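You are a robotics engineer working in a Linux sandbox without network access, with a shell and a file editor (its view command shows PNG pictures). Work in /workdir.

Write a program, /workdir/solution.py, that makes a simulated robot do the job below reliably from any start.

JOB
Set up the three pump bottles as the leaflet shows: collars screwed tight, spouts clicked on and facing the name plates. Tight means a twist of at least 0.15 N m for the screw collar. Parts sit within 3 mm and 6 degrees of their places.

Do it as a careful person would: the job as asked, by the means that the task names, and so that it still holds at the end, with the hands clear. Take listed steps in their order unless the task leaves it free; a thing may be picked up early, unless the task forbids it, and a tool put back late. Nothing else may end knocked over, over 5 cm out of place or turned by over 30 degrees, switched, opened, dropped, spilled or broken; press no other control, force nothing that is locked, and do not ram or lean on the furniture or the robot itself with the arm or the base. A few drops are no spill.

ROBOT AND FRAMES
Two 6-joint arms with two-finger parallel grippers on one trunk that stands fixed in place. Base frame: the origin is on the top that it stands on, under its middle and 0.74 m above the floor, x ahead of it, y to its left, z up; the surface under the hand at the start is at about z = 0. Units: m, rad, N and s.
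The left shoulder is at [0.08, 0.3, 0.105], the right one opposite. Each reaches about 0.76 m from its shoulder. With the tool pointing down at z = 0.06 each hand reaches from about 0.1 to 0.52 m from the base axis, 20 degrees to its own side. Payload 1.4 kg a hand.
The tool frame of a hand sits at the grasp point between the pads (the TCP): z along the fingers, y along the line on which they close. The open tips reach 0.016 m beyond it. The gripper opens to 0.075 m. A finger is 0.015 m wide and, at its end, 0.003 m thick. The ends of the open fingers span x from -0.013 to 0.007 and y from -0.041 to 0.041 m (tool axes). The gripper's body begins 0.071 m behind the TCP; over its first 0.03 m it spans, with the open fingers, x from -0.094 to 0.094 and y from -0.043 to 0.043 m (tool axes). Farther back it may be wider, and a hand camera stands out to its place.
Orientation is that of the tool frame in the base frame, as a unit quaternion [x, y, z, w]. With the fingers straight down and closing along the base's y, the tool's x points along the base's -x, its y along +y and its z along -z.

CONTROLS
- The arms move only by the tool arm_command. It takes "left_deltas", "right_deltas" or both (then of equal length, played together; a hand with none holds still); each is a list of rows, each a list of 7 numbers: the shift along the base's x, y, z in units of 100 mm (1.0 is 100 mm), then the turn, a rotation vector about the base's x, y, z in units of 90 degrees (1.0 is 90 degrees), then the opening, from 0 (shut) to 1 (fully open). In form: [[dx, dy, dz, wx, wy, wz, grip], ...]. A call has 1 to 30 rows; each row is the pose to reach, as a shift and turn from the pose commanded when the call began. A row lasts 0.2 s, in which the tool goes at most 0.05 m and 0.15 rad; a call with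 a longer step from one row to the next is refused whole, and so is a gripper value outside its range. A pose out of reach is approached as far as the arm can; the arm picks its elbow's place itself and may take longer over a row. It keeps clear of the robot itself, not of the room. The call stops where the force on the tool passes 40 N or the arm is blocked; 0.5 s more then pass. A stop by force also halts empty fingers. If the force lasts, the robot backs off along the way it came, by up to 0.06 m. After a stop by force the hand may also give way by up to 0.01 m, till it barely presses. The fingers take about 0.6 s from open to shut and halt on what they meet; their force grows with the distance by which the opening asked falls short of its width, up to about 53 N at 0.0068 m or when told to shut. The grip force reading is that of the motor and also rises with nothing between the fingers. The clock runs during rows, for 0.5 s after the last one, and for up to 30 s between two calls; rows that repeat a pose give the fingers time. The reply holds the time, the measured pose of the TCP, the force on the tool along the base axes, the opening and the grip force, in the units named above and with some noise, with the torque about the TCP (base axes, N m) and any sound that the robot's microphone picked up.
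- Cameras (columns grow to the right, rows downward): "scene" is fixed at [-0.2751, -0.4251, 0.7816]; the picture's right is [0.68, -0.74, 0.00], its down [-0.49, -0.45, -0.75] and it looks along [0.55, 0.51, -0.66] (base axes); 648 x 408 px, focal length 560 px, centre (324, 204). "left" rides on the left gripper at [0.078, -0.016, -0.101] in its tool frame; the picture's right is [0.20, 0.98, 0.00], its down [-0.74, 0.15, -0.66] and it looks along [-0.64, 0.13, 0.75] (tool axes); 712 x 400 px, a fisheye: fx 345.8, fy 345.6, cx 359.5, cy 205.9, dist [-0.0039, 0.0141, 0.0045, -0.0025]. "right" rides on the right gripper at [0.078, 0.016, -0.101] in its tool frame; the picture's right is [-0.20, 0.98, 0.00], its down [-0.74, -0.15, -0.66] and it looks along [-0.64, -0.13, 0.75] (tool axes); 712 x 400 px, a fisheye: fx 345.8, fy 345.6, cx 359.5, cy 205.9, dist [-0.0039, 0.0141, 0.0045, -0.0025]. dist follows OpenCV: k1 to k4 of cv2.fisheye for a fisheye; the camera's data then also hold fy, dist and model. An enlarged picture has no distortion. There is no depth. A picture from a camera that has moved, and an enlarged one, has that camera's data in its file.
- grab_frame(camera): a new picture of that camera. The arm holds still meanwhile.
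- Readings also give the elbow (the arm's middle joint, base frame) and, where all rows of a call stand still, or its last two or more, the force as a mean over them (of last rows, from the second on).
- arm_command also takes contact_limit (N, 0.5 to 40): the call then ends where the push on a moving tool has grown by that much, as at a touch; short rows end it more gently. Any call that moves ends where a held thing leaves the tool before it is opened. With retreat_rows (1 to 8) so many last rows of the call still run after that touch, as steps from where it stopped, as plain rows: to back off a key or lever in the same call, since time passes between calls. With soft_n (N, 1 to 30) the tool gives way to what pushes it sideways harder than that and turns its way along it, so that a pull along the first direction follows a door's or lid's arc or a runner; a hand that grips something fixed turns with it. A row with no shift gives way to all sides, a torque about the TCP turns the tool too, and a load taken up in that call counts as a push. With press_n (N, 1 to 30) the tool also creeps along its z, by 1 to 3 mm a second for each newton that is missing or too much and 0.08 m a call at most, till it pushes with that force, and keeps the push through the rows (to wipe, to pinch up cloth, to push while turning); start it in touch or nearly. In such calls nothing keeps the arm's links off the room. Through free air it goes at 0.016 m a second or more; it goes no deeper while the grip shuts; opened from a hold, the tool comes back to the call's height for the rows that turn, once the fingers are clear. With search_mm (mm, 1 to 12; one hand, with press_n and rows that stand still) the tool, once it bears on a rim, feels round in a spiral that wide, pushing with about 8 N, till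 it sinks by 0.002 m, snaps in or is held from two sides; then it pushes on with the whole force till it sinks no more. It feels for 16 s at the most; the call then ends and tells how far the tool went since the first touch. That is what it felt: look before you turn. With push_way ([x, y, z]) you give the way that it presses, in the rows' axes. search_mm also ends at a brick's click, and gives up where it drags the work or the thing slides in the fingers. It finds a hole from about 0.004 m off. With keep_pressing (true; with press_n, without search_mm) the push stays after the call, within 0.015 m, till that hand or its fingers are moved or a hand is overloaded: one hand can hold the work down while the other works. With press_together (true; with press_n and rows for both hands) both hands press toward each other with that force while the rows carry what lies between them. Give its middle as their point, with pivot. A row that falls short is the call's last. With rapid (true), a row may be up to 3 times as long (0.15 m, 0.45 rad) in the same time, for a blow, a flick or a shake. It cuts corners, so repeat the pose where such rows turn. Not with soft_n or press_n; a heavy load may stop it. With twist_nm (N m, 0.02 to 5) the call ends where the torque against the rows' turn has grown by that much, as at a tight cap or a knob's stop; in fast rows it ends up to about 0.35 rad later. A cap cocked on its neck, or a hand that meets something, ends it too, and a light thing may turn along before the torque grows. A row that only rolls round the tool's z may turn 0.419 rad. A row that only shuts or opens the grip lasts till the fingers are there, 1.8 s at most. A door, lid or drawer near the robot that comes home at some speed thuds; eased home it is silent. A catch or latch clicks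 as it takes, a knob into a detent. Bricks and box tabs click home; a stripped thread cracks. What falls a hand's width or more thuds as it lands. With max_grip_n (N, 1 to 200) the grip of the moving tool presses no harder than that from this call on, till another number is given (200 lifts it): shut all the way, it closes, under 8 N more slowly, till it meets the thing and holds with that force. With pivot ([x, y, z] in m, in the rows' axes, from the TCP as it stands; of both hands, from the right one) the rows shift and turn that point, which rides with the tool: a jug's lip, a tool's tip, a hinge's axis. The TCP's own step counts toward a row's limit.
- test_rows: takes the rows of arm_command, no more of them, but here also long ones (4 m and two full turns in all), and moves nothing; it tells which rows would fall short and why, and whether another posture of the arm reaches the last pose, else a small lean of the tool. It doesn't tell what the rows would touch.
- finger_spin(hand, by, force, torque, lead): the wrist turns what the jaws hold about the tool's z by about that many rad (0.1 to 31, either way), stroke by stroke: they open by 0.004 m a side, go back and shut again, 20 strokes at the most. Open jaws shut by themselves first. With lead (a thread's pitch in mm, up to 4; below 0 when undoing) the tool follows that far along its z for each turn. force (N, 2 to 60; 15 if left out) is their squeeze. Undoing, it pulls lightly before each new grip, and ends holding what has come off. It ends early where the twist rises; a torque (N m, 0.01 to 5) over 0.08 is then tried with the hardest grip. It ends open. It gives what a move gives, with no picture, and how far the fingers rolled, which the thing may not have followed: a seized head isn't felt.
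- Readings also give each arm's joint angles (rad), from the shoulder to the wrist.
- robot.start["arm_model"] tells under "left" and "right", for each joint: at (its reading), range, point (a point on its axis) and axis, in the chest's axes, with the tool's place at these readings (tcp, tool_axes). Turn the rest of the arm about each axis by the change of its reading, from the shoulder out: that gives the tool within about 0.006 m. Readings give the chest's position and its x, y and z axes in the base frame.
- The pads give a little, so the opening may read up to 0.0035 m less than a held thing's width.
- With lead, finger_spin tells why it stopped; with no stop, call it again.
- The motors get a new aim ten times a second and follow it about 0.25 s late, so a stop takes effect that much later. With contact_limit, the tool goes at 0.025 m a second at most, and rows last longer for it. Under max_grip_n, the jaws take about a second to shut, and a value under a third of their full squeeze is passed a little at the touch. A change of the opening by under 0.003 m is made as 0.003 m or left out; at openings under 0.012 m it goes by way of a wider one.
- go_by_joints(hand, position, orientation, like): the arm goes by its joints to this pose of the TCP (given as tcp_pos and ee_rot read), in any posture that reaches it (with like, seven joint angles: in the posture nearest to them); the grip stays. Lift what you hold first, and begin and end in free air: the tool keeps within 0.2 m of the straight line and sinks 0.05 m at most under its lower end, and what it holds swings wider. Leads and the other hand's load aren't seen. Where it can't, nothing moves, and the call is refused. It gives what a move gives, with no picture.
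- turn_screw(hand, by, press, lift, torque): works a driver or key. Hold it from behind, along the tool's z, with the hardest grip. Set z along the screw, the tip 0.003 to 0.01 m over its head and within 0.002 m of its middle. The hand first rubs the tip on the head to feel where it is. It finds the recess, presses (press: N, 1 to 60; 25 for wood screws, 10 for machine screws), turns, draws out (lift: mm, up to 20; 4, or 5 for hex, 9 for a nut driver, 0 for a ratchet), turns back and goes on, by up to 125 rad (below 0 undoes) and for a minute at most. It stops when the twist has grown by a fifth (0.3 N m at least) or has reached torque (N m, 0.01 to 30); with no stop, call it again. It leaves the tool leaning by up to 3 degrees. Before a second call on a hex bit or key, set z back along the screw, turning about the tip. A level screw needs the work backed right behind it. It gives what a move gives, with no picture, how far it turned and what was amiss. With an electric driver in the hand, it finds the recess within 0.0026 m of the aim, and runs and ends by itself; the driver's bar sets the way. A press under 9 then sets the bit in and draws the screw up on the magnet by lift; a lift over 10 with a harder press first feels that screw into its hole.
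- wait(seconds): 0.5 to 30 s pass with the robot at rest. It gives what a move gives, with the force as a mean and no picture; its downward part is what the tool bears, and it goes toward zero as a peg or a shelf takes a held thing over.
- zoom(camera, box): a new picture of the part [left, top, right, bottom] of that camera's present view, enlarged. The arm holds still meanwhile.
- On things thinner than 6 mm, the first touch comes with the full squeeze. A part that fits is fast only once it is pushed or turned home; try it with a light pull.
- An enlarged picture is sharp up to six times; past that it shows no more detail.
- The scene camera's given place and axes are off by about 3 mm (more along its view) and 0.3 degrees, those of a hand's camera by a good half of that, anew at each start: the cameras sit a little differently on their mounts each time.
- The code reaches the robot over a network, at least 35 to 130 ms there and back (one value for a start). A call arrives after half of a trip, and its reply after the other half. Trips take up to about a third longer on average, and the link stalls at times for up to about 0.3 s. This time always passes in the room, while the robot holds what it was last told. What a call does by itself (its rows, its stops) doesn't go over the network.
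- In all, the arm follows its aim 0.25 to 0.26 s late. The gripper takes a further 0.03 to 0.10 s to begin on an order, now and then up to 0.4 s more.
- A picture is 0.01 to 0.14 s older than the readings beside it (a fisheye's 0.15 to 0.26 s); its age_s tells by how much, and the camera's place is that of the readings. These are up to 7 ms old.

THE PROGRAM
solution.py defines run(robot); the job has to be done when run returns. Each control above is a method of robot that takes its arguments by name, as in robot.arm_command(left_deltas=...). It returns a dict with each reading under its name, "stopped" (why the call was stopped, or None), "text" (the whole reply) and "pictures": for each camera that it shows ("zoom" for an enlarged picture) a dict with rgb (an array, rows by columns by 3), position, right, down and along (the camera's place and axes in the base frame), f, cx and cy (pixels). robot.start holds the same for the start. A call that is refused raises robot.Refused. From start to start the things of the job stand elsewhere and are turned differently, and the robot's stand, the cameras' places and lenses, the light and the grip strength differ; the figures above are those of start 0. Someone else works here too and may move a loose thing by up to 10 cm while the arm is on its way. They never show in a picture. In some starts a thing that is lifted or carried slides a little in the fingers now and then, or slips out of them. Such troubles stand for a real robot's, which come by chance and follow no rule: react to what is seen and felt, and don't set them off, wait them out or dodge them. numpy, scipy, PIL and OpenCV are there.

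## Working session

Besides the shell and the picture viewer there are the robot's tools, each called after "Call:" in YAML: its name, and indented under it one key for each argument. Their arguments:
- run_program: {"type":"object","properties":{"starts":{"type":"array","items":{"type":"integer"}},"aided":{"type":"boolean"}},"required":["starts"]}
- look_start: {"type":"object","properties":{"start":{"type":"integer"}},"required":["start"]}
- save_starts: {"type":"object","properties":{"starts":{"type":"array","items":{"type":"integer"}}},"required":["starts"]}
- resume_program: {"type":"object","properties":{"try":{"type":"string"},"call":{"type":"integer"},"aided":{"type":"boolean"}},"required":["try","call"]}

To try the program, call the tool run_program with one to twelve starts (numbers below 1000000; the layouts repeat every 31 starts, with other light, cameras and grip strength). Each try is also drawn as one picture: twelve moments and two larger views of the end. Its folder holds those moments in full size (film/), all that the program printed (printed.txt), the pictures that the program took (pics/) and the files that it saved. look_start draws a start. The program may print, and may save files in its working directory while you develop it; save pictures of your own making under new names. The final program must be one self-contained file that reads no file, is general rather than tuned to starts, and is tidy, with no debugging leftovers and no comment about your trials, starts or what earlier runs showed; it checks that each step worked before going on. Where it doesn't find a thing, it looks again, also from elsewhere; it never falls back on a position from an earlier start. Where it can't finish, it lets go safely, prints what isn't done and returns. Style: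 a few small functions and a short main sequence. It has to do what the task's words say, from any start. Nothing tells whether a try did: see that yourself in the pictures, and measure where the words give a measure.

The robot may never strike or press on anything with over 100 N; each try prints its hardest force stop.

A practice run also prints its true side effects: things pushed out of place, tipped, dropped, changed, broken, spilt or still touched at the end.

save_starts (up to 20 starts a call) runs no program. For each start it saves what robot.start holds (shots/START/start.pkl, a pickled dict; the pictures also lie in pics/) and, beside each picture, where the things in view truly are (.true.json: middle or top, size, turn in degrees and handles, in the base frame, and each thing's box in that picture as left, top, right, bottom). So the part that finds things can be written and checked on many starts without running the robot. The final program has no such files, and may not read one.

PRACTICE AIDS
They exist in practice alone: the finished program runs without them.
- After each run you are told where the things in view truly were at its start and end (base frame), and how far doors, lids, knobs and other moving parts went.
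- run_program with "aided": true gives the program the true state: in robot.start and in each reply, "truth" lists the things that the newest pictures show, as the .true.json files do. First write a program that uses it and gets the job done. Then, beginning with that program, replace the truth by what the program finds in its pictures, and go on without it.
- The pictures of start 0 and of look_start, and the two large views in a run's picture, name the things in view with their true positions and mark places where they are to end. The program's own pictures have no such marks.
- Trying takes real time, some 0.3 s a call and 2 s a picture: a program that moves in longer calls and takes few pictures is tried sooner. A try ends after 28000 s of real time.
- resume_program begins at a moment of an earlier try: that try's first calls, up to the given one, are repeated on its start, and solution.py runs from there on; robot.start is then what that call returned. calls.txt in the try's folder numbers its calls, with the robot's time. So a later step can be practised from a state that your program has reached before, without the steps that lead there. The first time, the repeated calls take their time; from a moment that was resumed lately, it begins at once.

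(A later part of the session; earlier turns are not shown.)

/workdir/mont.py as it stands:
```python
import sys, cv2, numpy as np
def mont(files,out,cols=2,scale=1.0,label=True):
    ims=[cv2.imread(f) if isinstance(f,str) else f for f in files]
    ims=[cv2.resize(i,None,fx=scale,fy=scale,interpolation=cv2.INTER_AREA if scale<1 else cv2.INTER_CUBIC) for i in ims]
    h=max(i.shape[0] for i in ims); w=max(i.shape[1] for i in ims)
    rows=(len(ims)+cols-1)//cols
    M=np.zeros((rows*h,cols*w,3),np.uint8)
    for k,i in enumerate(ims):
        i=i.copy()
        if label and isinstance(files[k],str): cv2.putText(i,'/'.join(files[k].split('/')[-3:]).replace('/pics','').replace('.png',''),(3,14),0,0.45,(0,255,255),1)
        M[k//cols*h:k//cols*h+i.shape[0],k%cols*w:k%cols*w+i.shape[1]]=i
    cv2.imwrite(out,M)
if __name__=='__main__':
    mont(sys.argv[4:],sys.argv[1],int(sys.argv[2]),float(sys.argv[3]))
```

View /tmp/m.png

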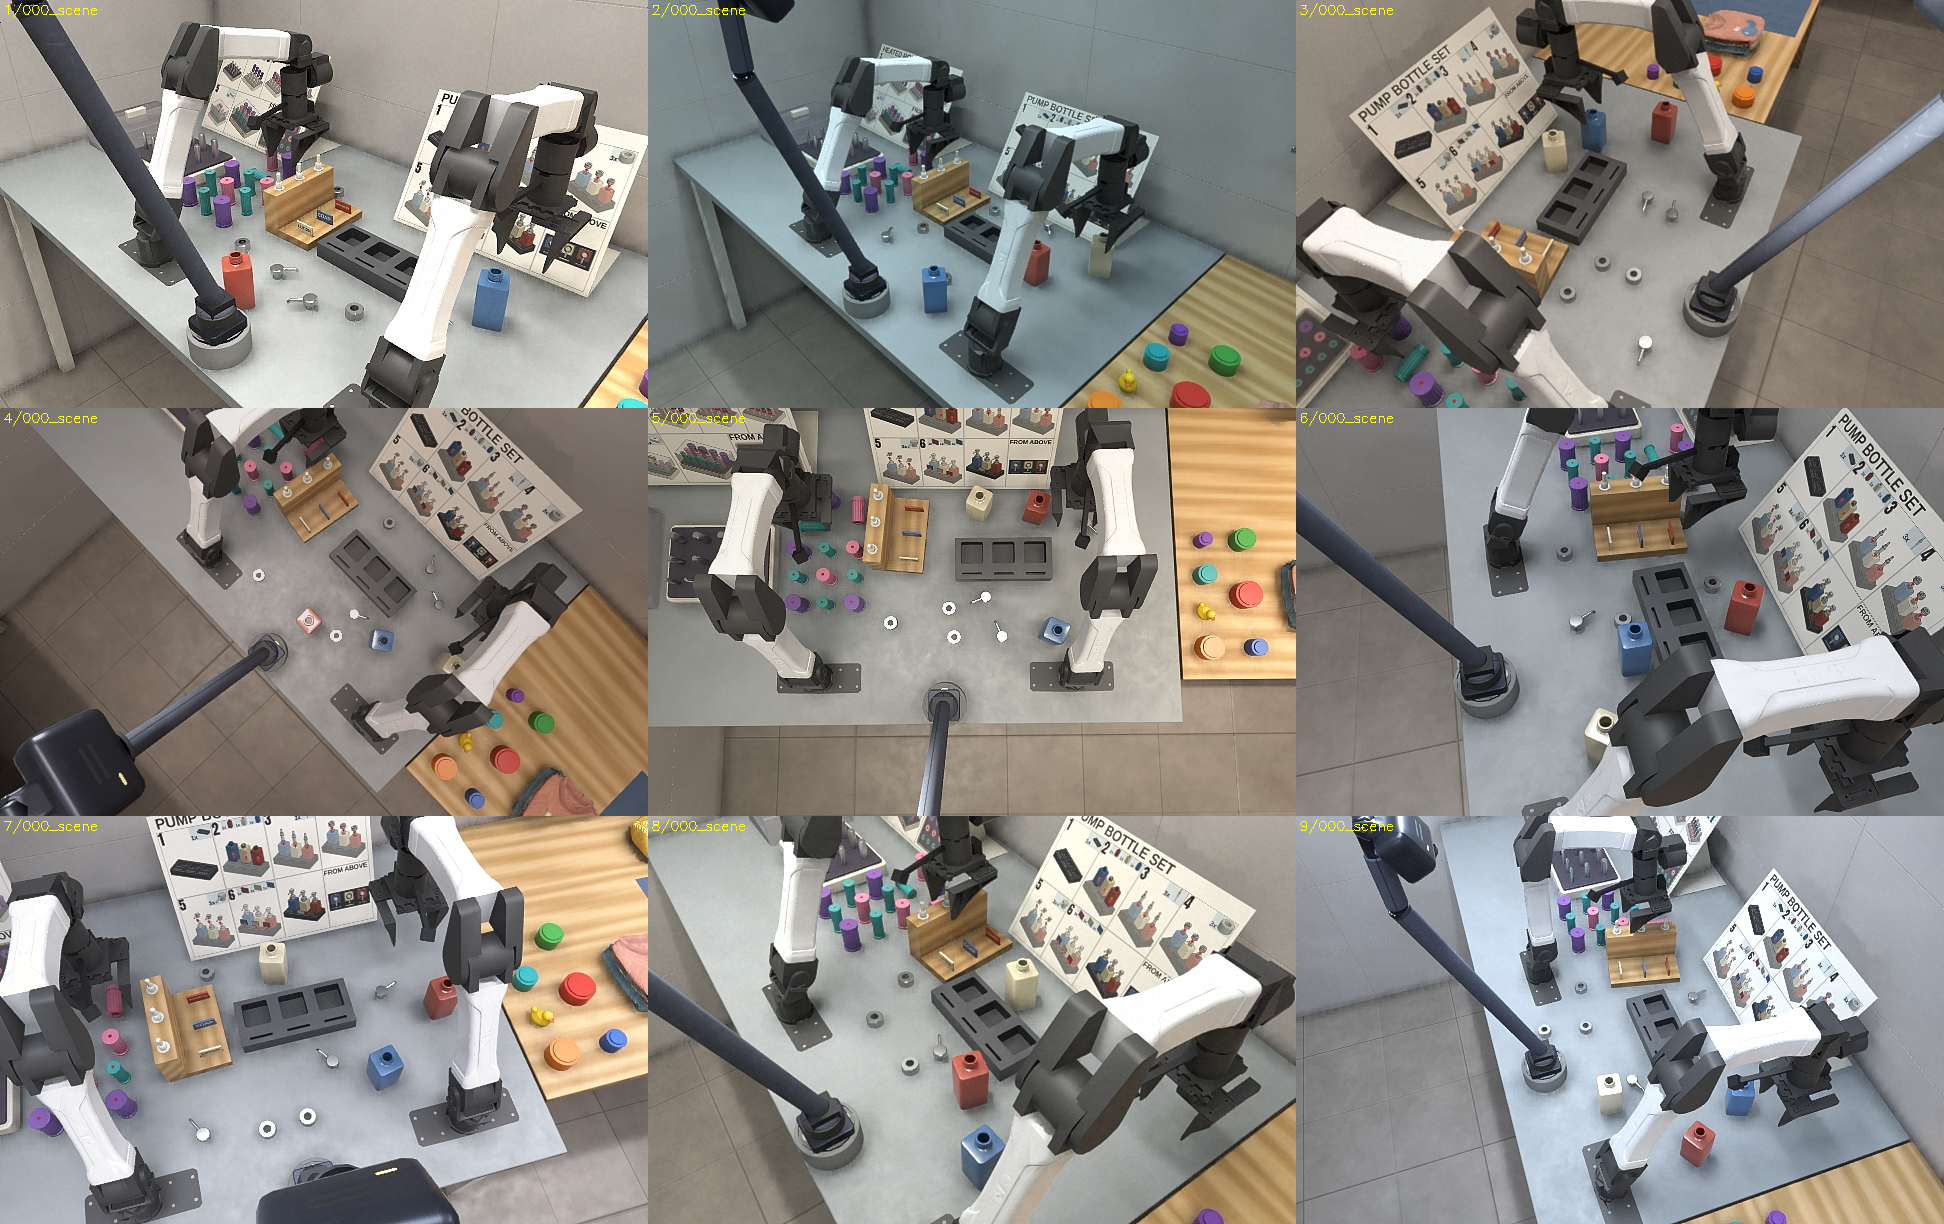

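View /tmp/m2.png

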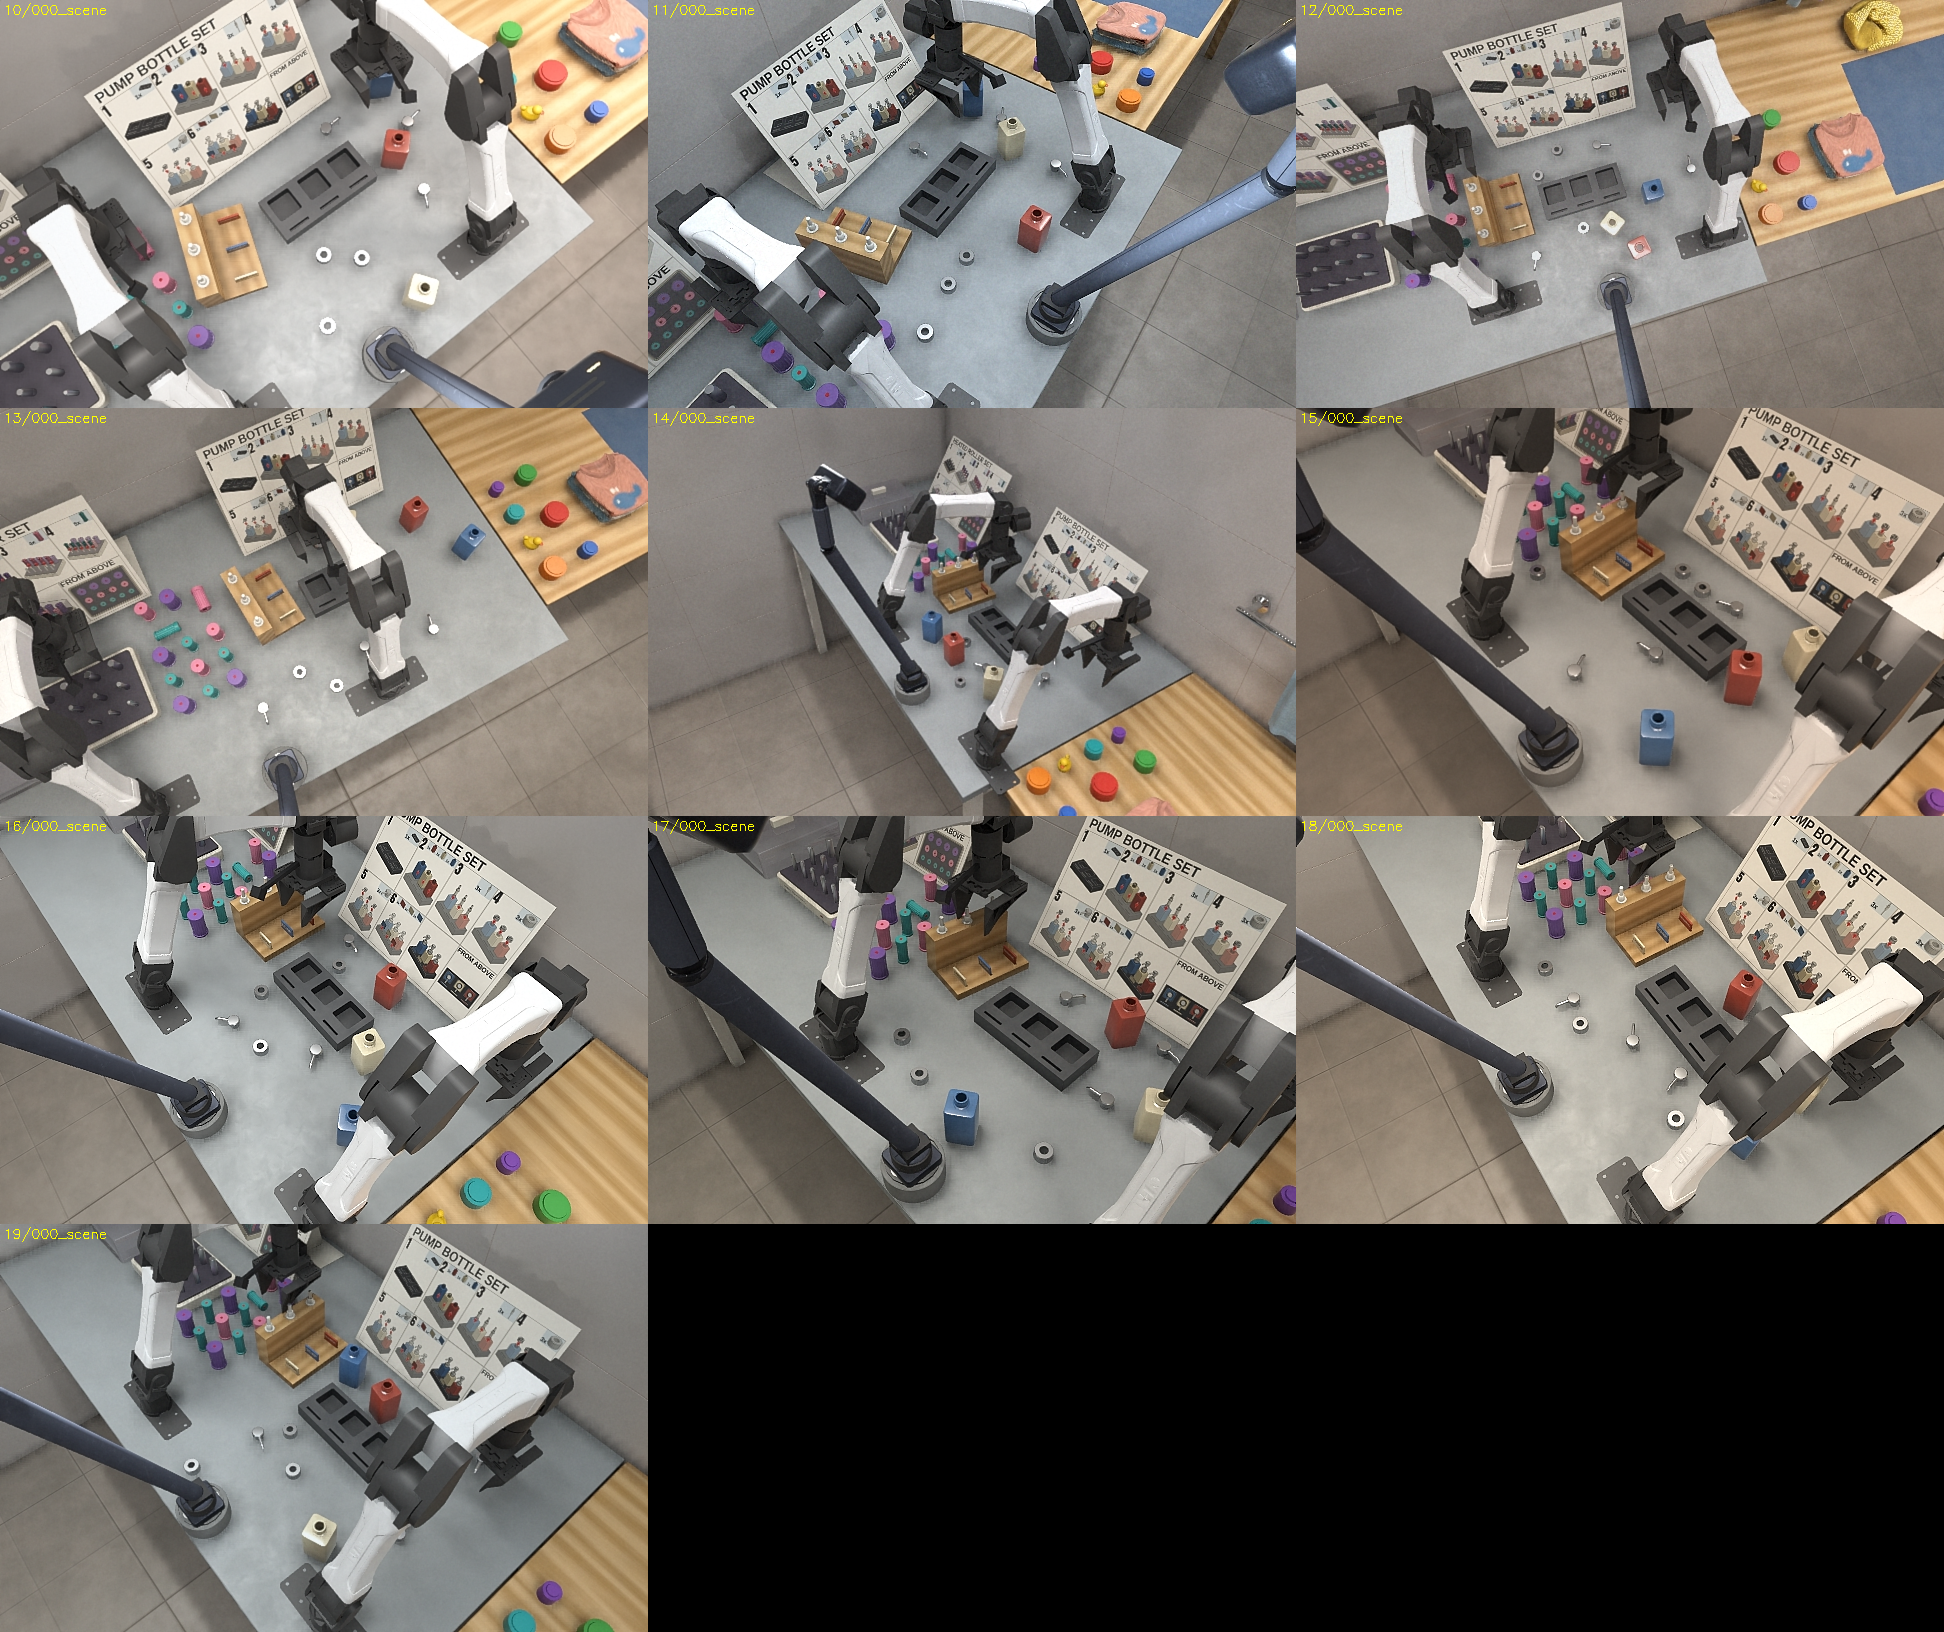

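```bash
cd /workdir; cat shots/1/pics/000_scene.true.json | head -c 1500; echo; python3 -c "
import json,pickle
for s in range(20):
    seen={}
    for c in ('scene','left','right'):
        for t in json.load(open(f'shots/{s}/pics/000_{c}.true.json'))['things']:
            k=(t['name'],tuple(t.get('centre',t.get('top',[]))))
            seen[k]=t
    st=pickle.load(open(f'shots/{s}/start.pkl','rb'))
    print(s, 'cam',st['pictures']['scene']['position'],round(st['pictures']['scene']['f']), st['left_tcp_pos'],st['right_tcp_pos'], st['chest position'])
    print('   ','; '.join(f\"{k[0].replace('square ','').replace('name ','').replace('screw ','').replace('pump sp','sp')} {k[1][0]:.3f},{k[1][1]:.3f},{t['yaw']:.0f}\" for k,t in sorted(seen.items()) if 'roller' not in k[0] and 'white pump' not in k[0] and 'plate' not in k[0]))
"

```

```text
{"time_s": 0.0, "things": [{"name": "blue square bottle", "centre": [0.356, -0.273, 0.052], "size": [0.05, 0.05, 0.104], "yaw": -65.0, "tilt": 0, "foot_top_z": [0.0, 0.104], "box": [471, 267, 511, 332]}, {"name": "white pump", "centre": [0.434, 0.213, 0.072], "size": [0.022, 0.022, 0.124], "yaw": 93.0, "tilt": 0, "foot_top_z": [0.01, 0.134], "box": [314, 154, 324, 171]}, {"name": "blue name plate", "centre": [0.376, 0.137, 0.024], "size": [0.044, 0.004, 0.032], "yaw": -87.0, "tilt": 0, "foot_top_z": [0.008, 0.04], "box": [317, 209, 333, 225]}, {"name": "cream square bottle", "centre": [0.454, -0.113, 0.052], "size": [0.05, 0.05, 0.104], "yaw": -112.0, "tilt": 0, "foot_top_z": [0.0, 0.104]}, {"name": "white pump", "centre": [0.372, 0.209, 0.072], "size": [0.022, 0.022, 0.124], "yaw": 93.0, "tilt": 0, "foot_top_z": [0.01, 0.134], "box": [294, 163, 305, 181]}, {"name": "cream name plate", "centre": [0.314, 0.134, 0.024], "size": [0.044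, 0.004, 0.032], "yaw": -87.0, "tilt": 0, "foot_top_z": [0.008, 0.04], "box": [297, 221, 313, 237]}, {"name": "red square bottle", "centre": [0.092, 0.069, 0.052], "size": [0.05, 0.05, 0.104], "yaw": 59.0, "tilt": 0, "foot_top_z": [0.0, 0.104], "box": [221, 251, 256, 310]}, {"name": "white pump", "centre": [0.31, 0.205, 0.072], "size": [0.022, 0.022, 0.124], "yaw": 93.0, "tilt": 0, "foot_top_z": [0.01, 0.134], "box": [274, 173, 285, 191]}, {"name": "red name plate", "centre": [0.438, 0.141, 0.024], "size": [0.044, 0.004, 0.032], "yaw": -87.0, "tilt
0 cam [-0.2751 -0.4251  0.7816] 560 [0.3983, 0.2959, 0.1162] [0.3986, -0.2944, 0.1247] [-0.0002, -0.0001, 0.105]
    blue bottle 0.226,0.111,122; cream bottle 0.247,-0.179,-118; drying rack 0.312,0.278,75; spout 0.220,-0.024,119; spout 0.349,-0.209,90; spout 0.474,0.039,159; red bottle 0.455,-0.064,-16; collar 0.171,0.042,179; collar 0.557,0.340,-139
1 cam [-0.3597 -0.5985  0.6405] 560 [0.3972, 0.2944, 0.1179] [0.3982, -0.2947, 0.1252] [0.0001, 0.0, 0.1049]
    blue bottle 0.356,-0.273,-65; cream bottle 0.454,-0.113,-112; spout 0.159,-0.021,-133; spout 0.198,0.068,45; spout 0.282,-0.218,24; red bottle 0.092,0.069,59; collar 0.203,0.203,89; collar 0.208,-0.101,-85; collar 0.506,0.224,-135
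2 cam [-0.4881 -0.8259  0.8247] 560 [0.3975, 0.2935, 0.1179] [0.3969, -0.2936, 0.1266] [0.0001, 0.0002, 0.1051]
    blue bottle 0.101,-0.109,-127; cream bottle 0.457,-0.285,-145; spout 0.185,0.169,122; spout 0.486,-0.014,165; spout 0.496,-0.101,-46; red bottle 0.326,-0.197,-2; collar 0.171,-0.062,71; collar 0.269,0.132,31; collar 0.465,0.062,137
3 cam [-0.0364  0.4515  0.826 ] 488 [0.3972, 0.2944, 0.1164] [0.3982, -0.2938, 0.1246] [-0.0001, -0.0001, 0.1052]
    blue bottle 0.403,-0.308,-173; cream bottle 0.448,-0.205,34; spout 0.079,0.128,-174; spout 0.150,-0.189,13; spout 0.210,-0.183,-170; red bottle 0.263,-0.406,90; collar 0.158,-0.006,158; collar 0.226,-0.006,1; collar 0.253,0.084,37
4 cam [ 0.1346 -0.0747  1.0294] 386 [0.3972, 0.2936, 0.1268] [0.3973, -0.2942, 0.1205] [-0.0, 0.0, 0.1051]
    blue bottle 0.229,-0.178,-55; cream bottle 0.312,-0.345,10; spout 0.237,-0.096,29; spout 0.414,-0.207,160; spout 0.472,-0.130,120; red bottle 0.133,-0.018,-89; collar 0.120,0.166,175; collar 0.157,-0.092,72; collar 0.470,0.027,-13
5 cam [ 0.1002 -0.0606  1.073 ] 446 [0.3968, 0.2943, 0.1068] [0.3979, -0.2944, 0.1274] [0.0001, 0.0, 0.105]
    blue bottle 0.164,-0.251,66; cream bottle 0.468,-0.083,-117; spout 0.169,-0.129,113; spout 0.245,-0.084,-158; spout 0.421,-0.352,-46; red bottle 0.458,-0.218,-107; collar 0.155,-0.021,-62; collar 0.190,0.130,48; collar 0.224,-0.009,136
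6 cam [ 0.1002 -0.4916  0.8203] 559 [0.3885, 0.2201, 0.1276] [0.3982, -0.2942, 0.125] [0.0002, 0.0, 0.1049]
    blue bottle 0.247,-0.003,-2; cream bottle 0.166,-0.147,-39; drying rack 0.333,0.294,84; spout 0.179,0.102,115; spout 0.341,-0.173,73; spout 0.453,-0.103,4; red bottle 0.455,0.035,-34; collar 0.177,0.274,107; collar 0.249,0.085,-26; collar 0.434,0.127,124
7 cam [-0.1269  0.0233  0.9656] 522 [0.3984, 0.294, 0.1103] [0.3977, -0.2942, 0.1242] [-0.0, -0.0001, 0.1049]
    blue bottle 0.175,-0.174,12; cream bottle 0.451,-0.023,163; spout 0.158,0.184,120; spout 0.235,-0.080,124; spout 0.352,-0.238,23; red bottle 0.289,-0.330,94; collar 0.127,0.062,-85; collar 0.131,-0.015,103; collar 0.487,0.118,-75
8 cam [-0.0596 -0.4925  0.7994] 560 [0.3969, 0.2945, 0.1185] [0.3979, -0.295, 0.1252] [0.0001, 0.0, 0.1049]
    blue bottle 0.171,-0.176,4; cream bottle 0.434,0.080,-106; drying rack 0.421,0.267,96; spout 0.240,0.061,150; spout 0.258,-0.164,104; spout 0.401,-0.095,-87; red bottle 0.232,-0.049,76; collar 0.175,0.190,-22; collar 0.176,0.057,144; collar 0.276,0.251,3
9 cam [-0.0531 -0.7019  1.1094] 560 [0.306, 0.2946, 0.1319] [0.3982, -0.2944, 0.1268] [-0.0, -0.0001, 0.1049]
    blue bottle 0.379,-0.218,-112; cream bottle 0.116,-0.123,82; drying rack 0.325,0.239,78; spout 0.186,-0.102,25; spout 0.407,-0.029,117; spout 0.420,0.093,103; red bottle 0.248,-0.290,120; collar 0.027,0.114,-3; collar 0.125,0.092,69; collar 0.149,0.218,-123
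10 cam [0.0135 0.1452 1.0957] 560 [0.3972, 0.2947, 0.1169] [0.3981, -0.2943, 0.125] [0.0, 0.0, 0.1051]
    blue bottle 0.461,-0.348,152; cream bottle 0.053,-0.114,126; spout 0.201,-0.260,-118; spout 0.355,-0.354,11; spout 0.447,-0.204,6; red bottle 0.310,-0.265,-45; collar 0.112,0.059,-79; collar 0.177,-0.075,-91; collar 0.227,-0.019,-98
11 cam [-0.0832  0.3932  0.9112] 505 [0.3972, 0.2938, 0.1181] [0.3976, -0.2946, 0.1257] [0.0001, -0.0002, 0.1049]
    blue bottle 0.444,-0.386,35; cream bottle 0.291,-0.318,149; spout 0.162,-0.326,-112; spout 0.365,-0.400,26; spout 0.467,-0.191,-95; red bottle 0.121,-0.133,-1; collar 0.182,0.157,5; collar 0.204,0.053,-148; collar 0.210,-0.019,174
12 cam [ 0.09   -0.0314  1.0246] 364 [0.3983, 0.2936, 0.1231] [0.3991, -0.2939, 0.1143] [0.0, 0.0001, 0.105]
    blue bottle 0.228,-0.173,178; cream bottle 0.175,-0.044,-55; spout 0.143,0.186,-114; spout 0.278,-0.305,83; spout 0.405,-0.081,-16; red bottle 0.094,-0.092,-81; collar 0.192,0.036,94; collar 0.373,0.118,6; collar 0.430,0.046,95
13 cam [-0.0128 -0.1004  1.1249] 463 [0.3975, 0.2942, 0.1184] [0.3953, -0.2947, 0.1282] [-0.0001, 0.0001, 0.105]
    blue bottle 0.279,-0.657,-161; cream bottle 0.464,-0.401,-121; spout 0.133,-0.012,-99; spout 0.141,-0.471,76; spout 0.154,-0.294,-99; red bottle 0.411,-0.573,-171; collar 0.114,-0.192,32; collar 0.184,-0.128,-103; collar 0.469,-0.326,-105
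14 cam [-0.4197 -0.9921  1.2125] 560 [0.3876, 0.2209, 0.131] [0.3976, -0.2942, 0.1254] [-0.0001, 0.0001, 0.105]
    blue bottle 0.158,0.169,-60; cream bottle 0.190,-0.125,135; drying rack 0.350,0.297,87; spout 0.213,-0.028,-142; spout 0.336,-0.165,-67; spout 0.415,-0.112,-30; red bottle 0.165,0.051,-91; collar 0.131,-0.043,118; collar 0.231,0.090,113; collar 0.478,0.091,-161
15 cam [-0.1857 -0.387   0.8124] 560 [0.3982, 0.2951, 0.131] [0.398, -0.2947, 0.1317] [0.0001, 0.0, 0.105]
    blue bottle 0.131,-0.096,-133; cream bottle 0.437,-0.141,66; drying rack 0.354,0.278,93; spout 0.133,0.107,117; spout 0.252,0.053,-168; spout 0.443,0.035,-154; red bottle 0.316,-0.106,131; collar 0.214,0.352,-40; collar 0.439,0.103,27; collar 0.446,0.166,155
16 cam [-0.0177 -0.41    0.8687] 472 [0.388, 0.2209, 0.1281] [0.3983, -0.2941, 0.1252] [-0.0001, 0.0001, 0.1049]
    blue bottle 0.200,-0.208,-135; cream bottle 0.321,-0.110,-103; drying rack 0.396,0.297,90; spout 0.148,0.142,-140; spout 0.241,-0.041,-54; spout 0.494,0.143,-12; red bottle 0.464,-0.018,98; collar 0.169,0.047,41; collar 0.249,0.163,-116; collar 0.431,0.114,-160
17 cam [-0.2133 -0.3671  0.8285] 560 [0.3986, 0.2967, 0.124] [0.3984, -0.2944, 0.125] [-0.0001, -0.0, 0.105]
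    blue bottle 0.106,0.005,126; cream bottle 0.338,-0.207,-147; drying rack 0.405,0.285,80; spout 0.324,-0.111,-176; spout 0.474,0.078,53; spout 0.494,-0.138,-10; red bottle 0.468,-0.048,59; collar 0.124,0.139,-87; collar 0.158,0.235,1; collar 0.174,-0.117,-154
18 cam [-0.0579 -0.4145  0.8825] 510 [0.3968, 0.2944, 0.1206] [0.3974, -0.2944, 0.125] [0.0, -0.0001, 0.1049]
    blue bottle 0.274,-0.288,-75; cream bottle 0.412,-0.278,-74; spout 0.158,0.126,-96; spout 0.228,-0.012,144; spout 0.242,-0.134,-72; red bottle 0.451,-0.065,108; collar 0.155,0.067,53; collar 0.163,0.231,-170; collar 0.199,-0.196,174
19 cam [-0.082  -0.4604  0.9194] 502 [0.3979, 0.2951, 0.1242] [0.3975, -0.294, 0.1263] [-0.0001, -0.0, 0.105]
    blue bottle 0.449,0.073,110; cream bottle 0.130,-0.194,-159; spout 0.181,0.068,-21; spout 0.272,-0.275,90; spout 0.494,-0.272,-72; red bottle 0.435,-0.046,-102; collar 0.035,0.106,-141; collar 0.189,-0.036,-53; collar 0.245,0.045,-178
```

```bash
cd /workdir; cat > kin.py <<'EOF'
import numpy as np, pickle
from scipy.spatial.transform import Rotation as Rot
def rotv(v): return Rot.from_rotvec(v).as_matrix()
def pose(R=None,p=(0,0,0)):
    T=np.eye(4); T[:3,3]=p
    if R is not None: T[:3,:3]=R
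    return T
class Kin:
    def __init__(s,start,hand):
        m=start['arm_model'][hand]; k=[0,1,3,4,5,6]
        c=np.array(start['chest position'])
        s.at=np.array(m['at'])[k]; s.range=np.array(m['range'])[k]
        s.pt=np.array(m['point'])[k]+c; s.ax=np.array(m['axis'])[k]; s.ax/=np.linalg.norm(s.ax,axis=1)[:,None]
        s.T0=pose(Rot.from_matrix(np.array(m['tool_axes']).T).as_matrix(),np.array(m['tcp'])+c)
    def fk(s,q,jac=False):
        T=np.eye(4); A=[];P=[]
        for i in range(6):
            A.append(T[:3,:3]@s.ax[i]); P.append(T[:3,:3]@s.pt[i]+T[:3,3])
            R=rotv(s.ax[i]*(q[i]-s.at[i])); T=T@pose(R,s.pt[i]-R@s.pt[i])
        T=T@s.T0
        if not jac: return T
        A=np.array(A);P=np.array(P)
        return T,np.vstack([np.cross(A,T[:3,3]-P).T,A.T]),P
    def ik(s,T,q=None):
        q=(s.at if q is None else q).copy()
        for i in range(60):
            F,J,_=s.fk(q,True)
            e=np.r_[T[:3,3]-F[:3,3],Rot.from_matrix(T[:3,:3]@F[:3,:3].T).as_rotvec()]
            if np.abs(e).max()<1e-5: return q
            W=np.r_[1,1,1,.2,.2,.2]
            d=np.linalg.solve((J.T*W**2)@J+1e-5*np.eye(6),(J.T*W**2)@e)
            q=q+d*min(1,.4/np.abs(d).max())
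        return None
def down(yaw): return rotv([0,0,yaw])@np.diag([-1.,1,-1])
if __name__=='__main__':
    st=pickle.load(open('shots/0/start.pkl','rb'))
    k=Kin(st,'right')
    print(k.fk(k.at))
    for z in (0.01,0.08,0.12,0.16,0.2,0.24,0.28):
        out=[]
        for r in np.arange(0.1,0.6,0.04):
            q=k.ik(pose(down(0),[0.06+r,-0.3,z]))
            out.append('  --  ' if q is None else f'{q[3]:5.2f}'+(' ' if ((q>k.range[:,0])&(q<k.range[:,1])).all() else '!'))
        print(z,*out)
    print('    ',*[f'{r:6.2f}' for r in np.arange(0.1,0.6,0.04)])
EOF
python3 kin.py
```

```text
[[-0.99995041  0.00539588 -0.00837035  0.3984    ]
 [ 0.00530348  0.99992519  0.01102257 -0.2946    ]
 [ 0.0084292   0.01097763 -0.99990422  0.1247    ]
 [ 0.          0.          0.          1.        ]]
0.01  0.94   0.87   0.84   0.84   0.87   0.92   0.98   1.07   1.20   1.41    --     --     --  
0.08  1.27   1.19   1.15   1.14   1.15   1.18   1.24   1.33   1.48    --     --     --     --  
0.12  1.42   1.36   1.31   1.30   1.30   1.34   1.40   1.50   1.73!   --     --     --     --  
0.16  1.57!  1.51   1.47   1.46   1.46   1.50   1.57!  1.71!   --     --     --     --     --  
0.2  1.72!  1.66!  1.63!  1.62!  1.63!  1.68!  1.78!   --     --     --     --     --     --  
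0.24  1.86!  1.82!  1.79!  1.79!  1.82!  1.90!   --     --     --     --     --     --     --  
0.28  2.02!  1.99!  1.97!  1.99!  2.07!   --     --     --     --     --     --     --     --  
       0.10   0.14   0.18   0.22   0.26   0.30   0.34   0.38   0.42   0.46   0.50   0.54   0.58
```

```bash
cd /workdir; cat > solution.py <<'EOF'
import numpy as np, pickle
from scipy.spatial.transform import Rotation as Rot
def proj(c,P):
    d=np.array(P)-c['position']
    return np.array([c['cx']+c['f']*(d@c['right'])/(d@c['along']),c['cy']+c['f']*(d@c['down'])/(d@c['along'])])
def run(robot):
    s = robot.start
    c=s['pictures']['scene']
    log=[s]
    def z(P,k=6):
        u,v=proj(c,P); w,h=324/k,204/k
        u=min(max(u,w),648-w); v=min(max(v,h),408-h)
        r=robot.zoom(camera='scene',box=[u-w,v-h,u+w,v+h]); log.append(r)
    rows=[[0,0,.3*i/3,0,0,0,1] for i in range(1,4)]
    r=robot.arm_command(left_deltas=rows,right_deltas=rows); log.append(r)
    print(r['text'], list(r['pictures']), list(r))
    for t in s['truth']:
        if 'roller' not in t['name'] and 'rack' not in t['name']:
            P=list(t['centre'])
            if 'white' in t['name']: P[2]=.11
            z(P)
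    z([.33,0,0.02],3)
    z(r['left_tcp_pos']+np.array([0,0,.06]),2.5)
    z(r['right_tcp_pos']+np.array([0,0,.06]),2.5)
    pickle.dump(log,open('log.pkl','wb'))
EOF
```

```text
(no output)
```

Call:
run_program:
  starts: [1,7]
  aided: true

```text
start 1: the program ran to its end; ended at 4 s after 19 calls; force stops 0; side effects: none; picture: runs/003_start1/film.png
truly, at the start (base frame, m): blue square bottle middle [0.356, -0.273, 0.052], turned -65.0 degrees; white pump middle [0.434, 0.213, 0.072], turned 93.0 degrees; blue name plate middle [0.376, 0.137, 0.024], turned -87.0 degrees; cream square bottle middle [0.454, -0.113, 0.052], turned -112.0 degrees; white pump middle [0.372, 0.209, 0.072], turned 93.0 degrees; cream name plate middle [0.314, 0.134, 0.024], turned -87.0 degrees; red square bottle middle [0.092, 0.069, 0.052], turned 59.0 degrees; white pump middle [0.31, 0.205, 0.072], turned 93.0 degrees; red name plate middle [0.438, 0.141, 0.024], turned -87.0 degrees; screw collar middle [0.203, 0.203, 0.008], turned 89.0 degrees; pump spout middle [0.198, 0.068, 0.011], turned 45.0 degrees; screw collar middle [0.208, -0.101, 0.008], turned -85.0 degrees; pump spout middle [0.282, -0.218, 0.011], turned 24.0 degrees; screw collar middle [0.506, 0.224, 0.008], turned -135.0 degrees; pump spout middle [0.159, -0.021, 0.011], turned -133.0 degrees; medium hair roller middle [0.363, 0.311, 0.031], turned 90.0 degrees
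truly, at the end (base frame, m): blue square bottle middle [0.356, -0.273, 0.052], turned -65.0 degrees; white pump middle [0.434, 0.213, 0.072], turned 93.0 degrees; blue name plate middle [0.376, 0.137, 0.024], turned -87.0 degrees; cream square bottle middle [0.454, -0.113, 0.052], turned -112.0 degrees; white pump middle [0.372, 0.209, 0.072], turned 93.0 degrees; cream name plate middle [0.314, 0.134, 0.024], turned -87.0 degrees; red square bottle middle [0.092, 0.069, 0.052], turned 59.0 degrees; white pump middle [0.31, 0.205, 0.072], turned 93.0 degrees; red name plate middle [0.438, 0.141, 0.024], turned -87.0 degrees; screw collar middle [0.203, 0.203, 0.008], turned 89.0 degrees; pump spout middle [0.198, 0.068, 0.011], turned 45.0 degrees; screw collar middle [0.208, -0.101, 0.008], turned -85.0 degrees; pump spout middle [0.282, -0.218, 0.011], turned 24.0 degrees; screw collar middle [0.506, 0.224, 0.008], turned -135.0 degrees; pump spout middle [0.159, -0.021, 0.011], turned -133.0 degrees; medium hair roller middle [0.363, 0.311, 0.031], turned 90.0 degrees
time: 1.3
left_tcp_pos: [0.396, 0.294, 0.1465]
left_ee_rot: [-0.002, 1.0, -0.006, 0.001]
left_ft_force: [-7.6, 0.4, -4.5]
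left_ft_torque: [0.01, -0.07, 0.0]
left_grip_width: 0.075
left_gripper_force: 0.2
left_joint angles: [0.01, 0.433, 0.0, 1.211, 1.496, 1.559, 0.014]
left_elbow: [0.1911, 0.2991, 0.3452]
right_tcp_pos: [0.3967, -0.2941, 0.1512]
right_ee_rot: [0.002, 1.0, 0.007, 0.0]
right_ft_force: [-6.7, -0.7, -4.2]
right_ft_torque: [0.01, -0.06, 0.02]
right_grip_width: 0.075
right_gripper_force: 0.1
right_joint angles: [0.009, 0.442, 0.0, 1.178, 1.52, 1.557, 0.012]
right_elbow: [0.193, -0.2988, 0.3439]
right hand out of reach, approached as far as the arm can: row 3 (row 3: joint 4 at its end (1 is at the shoulder); short by 0.004 m and 0.0 rad)
left joints allow a turn about the tool's z of: [2.094, -2.094]
right joints allow a turn about the tool's z of: [2.094, -2.094]
chest position: [0.0001, 0.0, 0.1049]
chest axes: [[1.0, 0.0, 0.0], [0.0, 1.0, 0.0], [0.0, 0.0, 1.0]] [] ['stopped', 'text', 'time', 'left_tcp_pos', 'left_ee_rot', 'left_ft_force', 'left_ft_torque', 'left_grip_width', 'left_gripper_force', 'left_joint angles', 'left_elbow', 'right_tcp_pos', 'right_ee_rot', 'right_ft_force', 'right_ft_torque', 'right_grip_width', 'right_gripper_force', 'right_joint angles', 'right_elbow', 'right hand out of reach, approached as far as the arm can', "left joints allow a turn about the tool's z of", "right joints allow a turn about the tool's z of", 'chest position', 'chest axes', 'truth', 'pictures']

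start 7: the program ran to its end; ended at 3 s after 19 calls; force stops 0; side effects: none; picture: runs/003_start7/film.png
truly, at the start (base frame, m): blue square bottle middle [0.175, -0.174, 0.052], turned 12.0 degrees; white pump middle [0.42, 0.214, 0.072], turned 93.0 degrees; blue name plate middle [0.361, 0.139, 0.024], turned -87.0 degrees; cream square bottle middle [0.451, -0.023, 0.052], turned 163.0 degrees; white pump middle [0.358, 0.211, 0.072], turned 93.0 degrees; cream name plate middle [0.299, 0.136, 0.024], turned -87.0 degrees; red square bottle middle [0.289, -0.33, 0.052], turned 94.0 degrees; white pump middle [0.296, 0.208, 0.072], turned 93.0 degrees; red name plate middle [0.423, 0.142, 0.024], turned -87.0 degrees; screw collar middle [0.131, -0.015, 0.008], turned 103.0 degrees; pump spout middle [0.158, 0.184, 0.011], turned 120.0 degrees; screw collar middle [0.127, 0.062, 0.008], turned -85.0 degrees; pump spout middle [0.235, -0.08, 0.011], turned 124.0 degrees; screw collar middle [0.487, 0.118, 0.008], turned -75.0 degrees; pump spout middle [0.352, -0.238, 0.011], turned 23.0 degrees; medium hair roller middle [0.363, 0.311, 0.031], turned 90.0 degrees
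truly, at the end (base frame, m): blue square bottle middle [0.175, -0.174, 0.052], turned 12.0 degrees; white pump middle [0.42, 0.214, 0.072], turned 93.0 degrees; blue name plate middle [0.361, 0.139, 0.024], turned -87.0 degrees; cream square bottle middle [0.451, -0.023, 0.052], turned 163.0 degrees; white pump middle [0.358, 0.211, 0.072], turned 93.0 degrees; cream name plate middle [0.299, 0.136, 0.024], turned -87.0 degrees; red square bottle middle [0.289, -0.33, 0.052], turned 94.0 degrees; white pump middle [0.296, 0.208, 0.072], turned 93.0 degrees; red name plate middle [0.423, 0.142, 0.024], turned -87.0 degrees; screw collar middle [0.131, -0.015, 0.008], turned 103.0 degrees; pump spout middle [0.158, 0.184, 0.011], turned 120.0 degrees; screw collar middle [0.127, 0.062, 0.008], turned -85.0 degrees; pump spout middle [0.235, -0.08, 0.011], turned 124.0 degrees; screw collar middle [0.487, 0.118, 0.008], turned -75.0 degrees; pump spout middle [0.352, -0.238, 0.011], turned 23.0 degrees; medium hair roller middle [0.363, 0.311, 0.031], turned 90.0 degrees
time: 1.2
left_tcp_pos: [0.4003, 0.2937, 0.1389]
left_ee_rot: [-0.003, 1.0, -0.006, 0.01]
left_ft_force: [-7.1, 0.1, -2.9]
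left_ft_torque: [0.01, -0.07, 0.01]
left_grip_width: 0.075
left_gripper_force: 0.0
left_joint angles: [0.012, 0.429, 0.0, 1.243, 1.449, 1.56, 0.016]
left_elbow: [0.19, 0.298, 0.3448]
right_tcp_pos: [0.3993, -0.2936, 0.1496]
right_ee_rot: [0.002, 1.0, 0.006, 0.004]
right_ft_force: [-9.3, 0.3, -4.9]
right_ft_torque: [0.04, -0.17, -0.03]
right_grip_width: 0.075
right_gripper_force: 0.2
right_joint angles: [0.01, 0.443, 0.0, 1.182, 1.506, 1.559, 0.014]
right_elbow: [0.193, -0.2989, 0.343]
right hand out of reach, approached as far as the arm can: row 3 (row 3: joint 4 at its end (1 is at the shoulder); short by 0.005 m and 0.0 rad)
left joints allow a turn about the tool's z of: [2.094, -2.094]
right joints allow a turn about the tool's z of: [2.094, -2.094]
chest position: [-0.0, -0.0001, 0.1049]
chest axes: [[1.0, 0.0, 0.0], [0.0, 1.0, 0.0], [0.0, 0.0, 1.0]] [] ['stopped', 'text', 'time', 'left_tcp_pos', 'left_ee_rot', 'left_ft_force', 'left_ft_torque', 'left_grip_width', 'left_gripper_force', 'left_joint angles', 'left_elbow', 'right_tcp_pos', 'right_ee_rot', 'right_ft_force', 'right_ft_torque', 'right_grip_width', 'right_gripper_force', 'right_joint angles', 'right_elbow', 'right hand out of reach, approached as far as the arm can', "left joints allow a turn about the tool's z of", "right joints allow a turn about the tool's z of", 'chest position', 'chest axes', 'truth', 'pictures']
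```

```bash
cd /workdir; ls runs runs/003_start1 runs/003_start1/pics | tr '\n' ' '; python3 mont.py /tmp/m.png 3 1 runs/003_start1/pics/0{02,03,04,06,07,09,10,11,12,13,14,15}_zoom.png
```

```text
runs: 001_start0 003_start1 003_start7  runs/003_start1: calls.txt film film.png log.pkl pics printed.txt solution.py  runs/003_start1/pics: 000_left.json 000_left.png 000_right.json 000_right.png 000_scene.json 000_scene.png 002_zoom.json 002_zoom.png 003_zoom.json 003_zoom.png 004_zoom.json 004_zoom.png 005_zoom.json 005_zoom.png 006_zoom.json 006_zoom.png 007_zoom.json 007_zoom.png 008_zoom.json 008_zoom.png 009_zoom.json 009_zoom.png 010_zoom.json 010_zoom.png 011_zoom.json 011_zoom.png 012_zoom.json 012_zoom.png 013_zoom.json 013_zoom.png 014_zoom.json 014_zoom.png 015_zoom.json 015_zoom.png 016_zoom.json 016_zoom.png 017_zoom.json 017_zoom.png 018_zoom.json 018_zoom.png 019_zoom.json 019_zoom.png 
```

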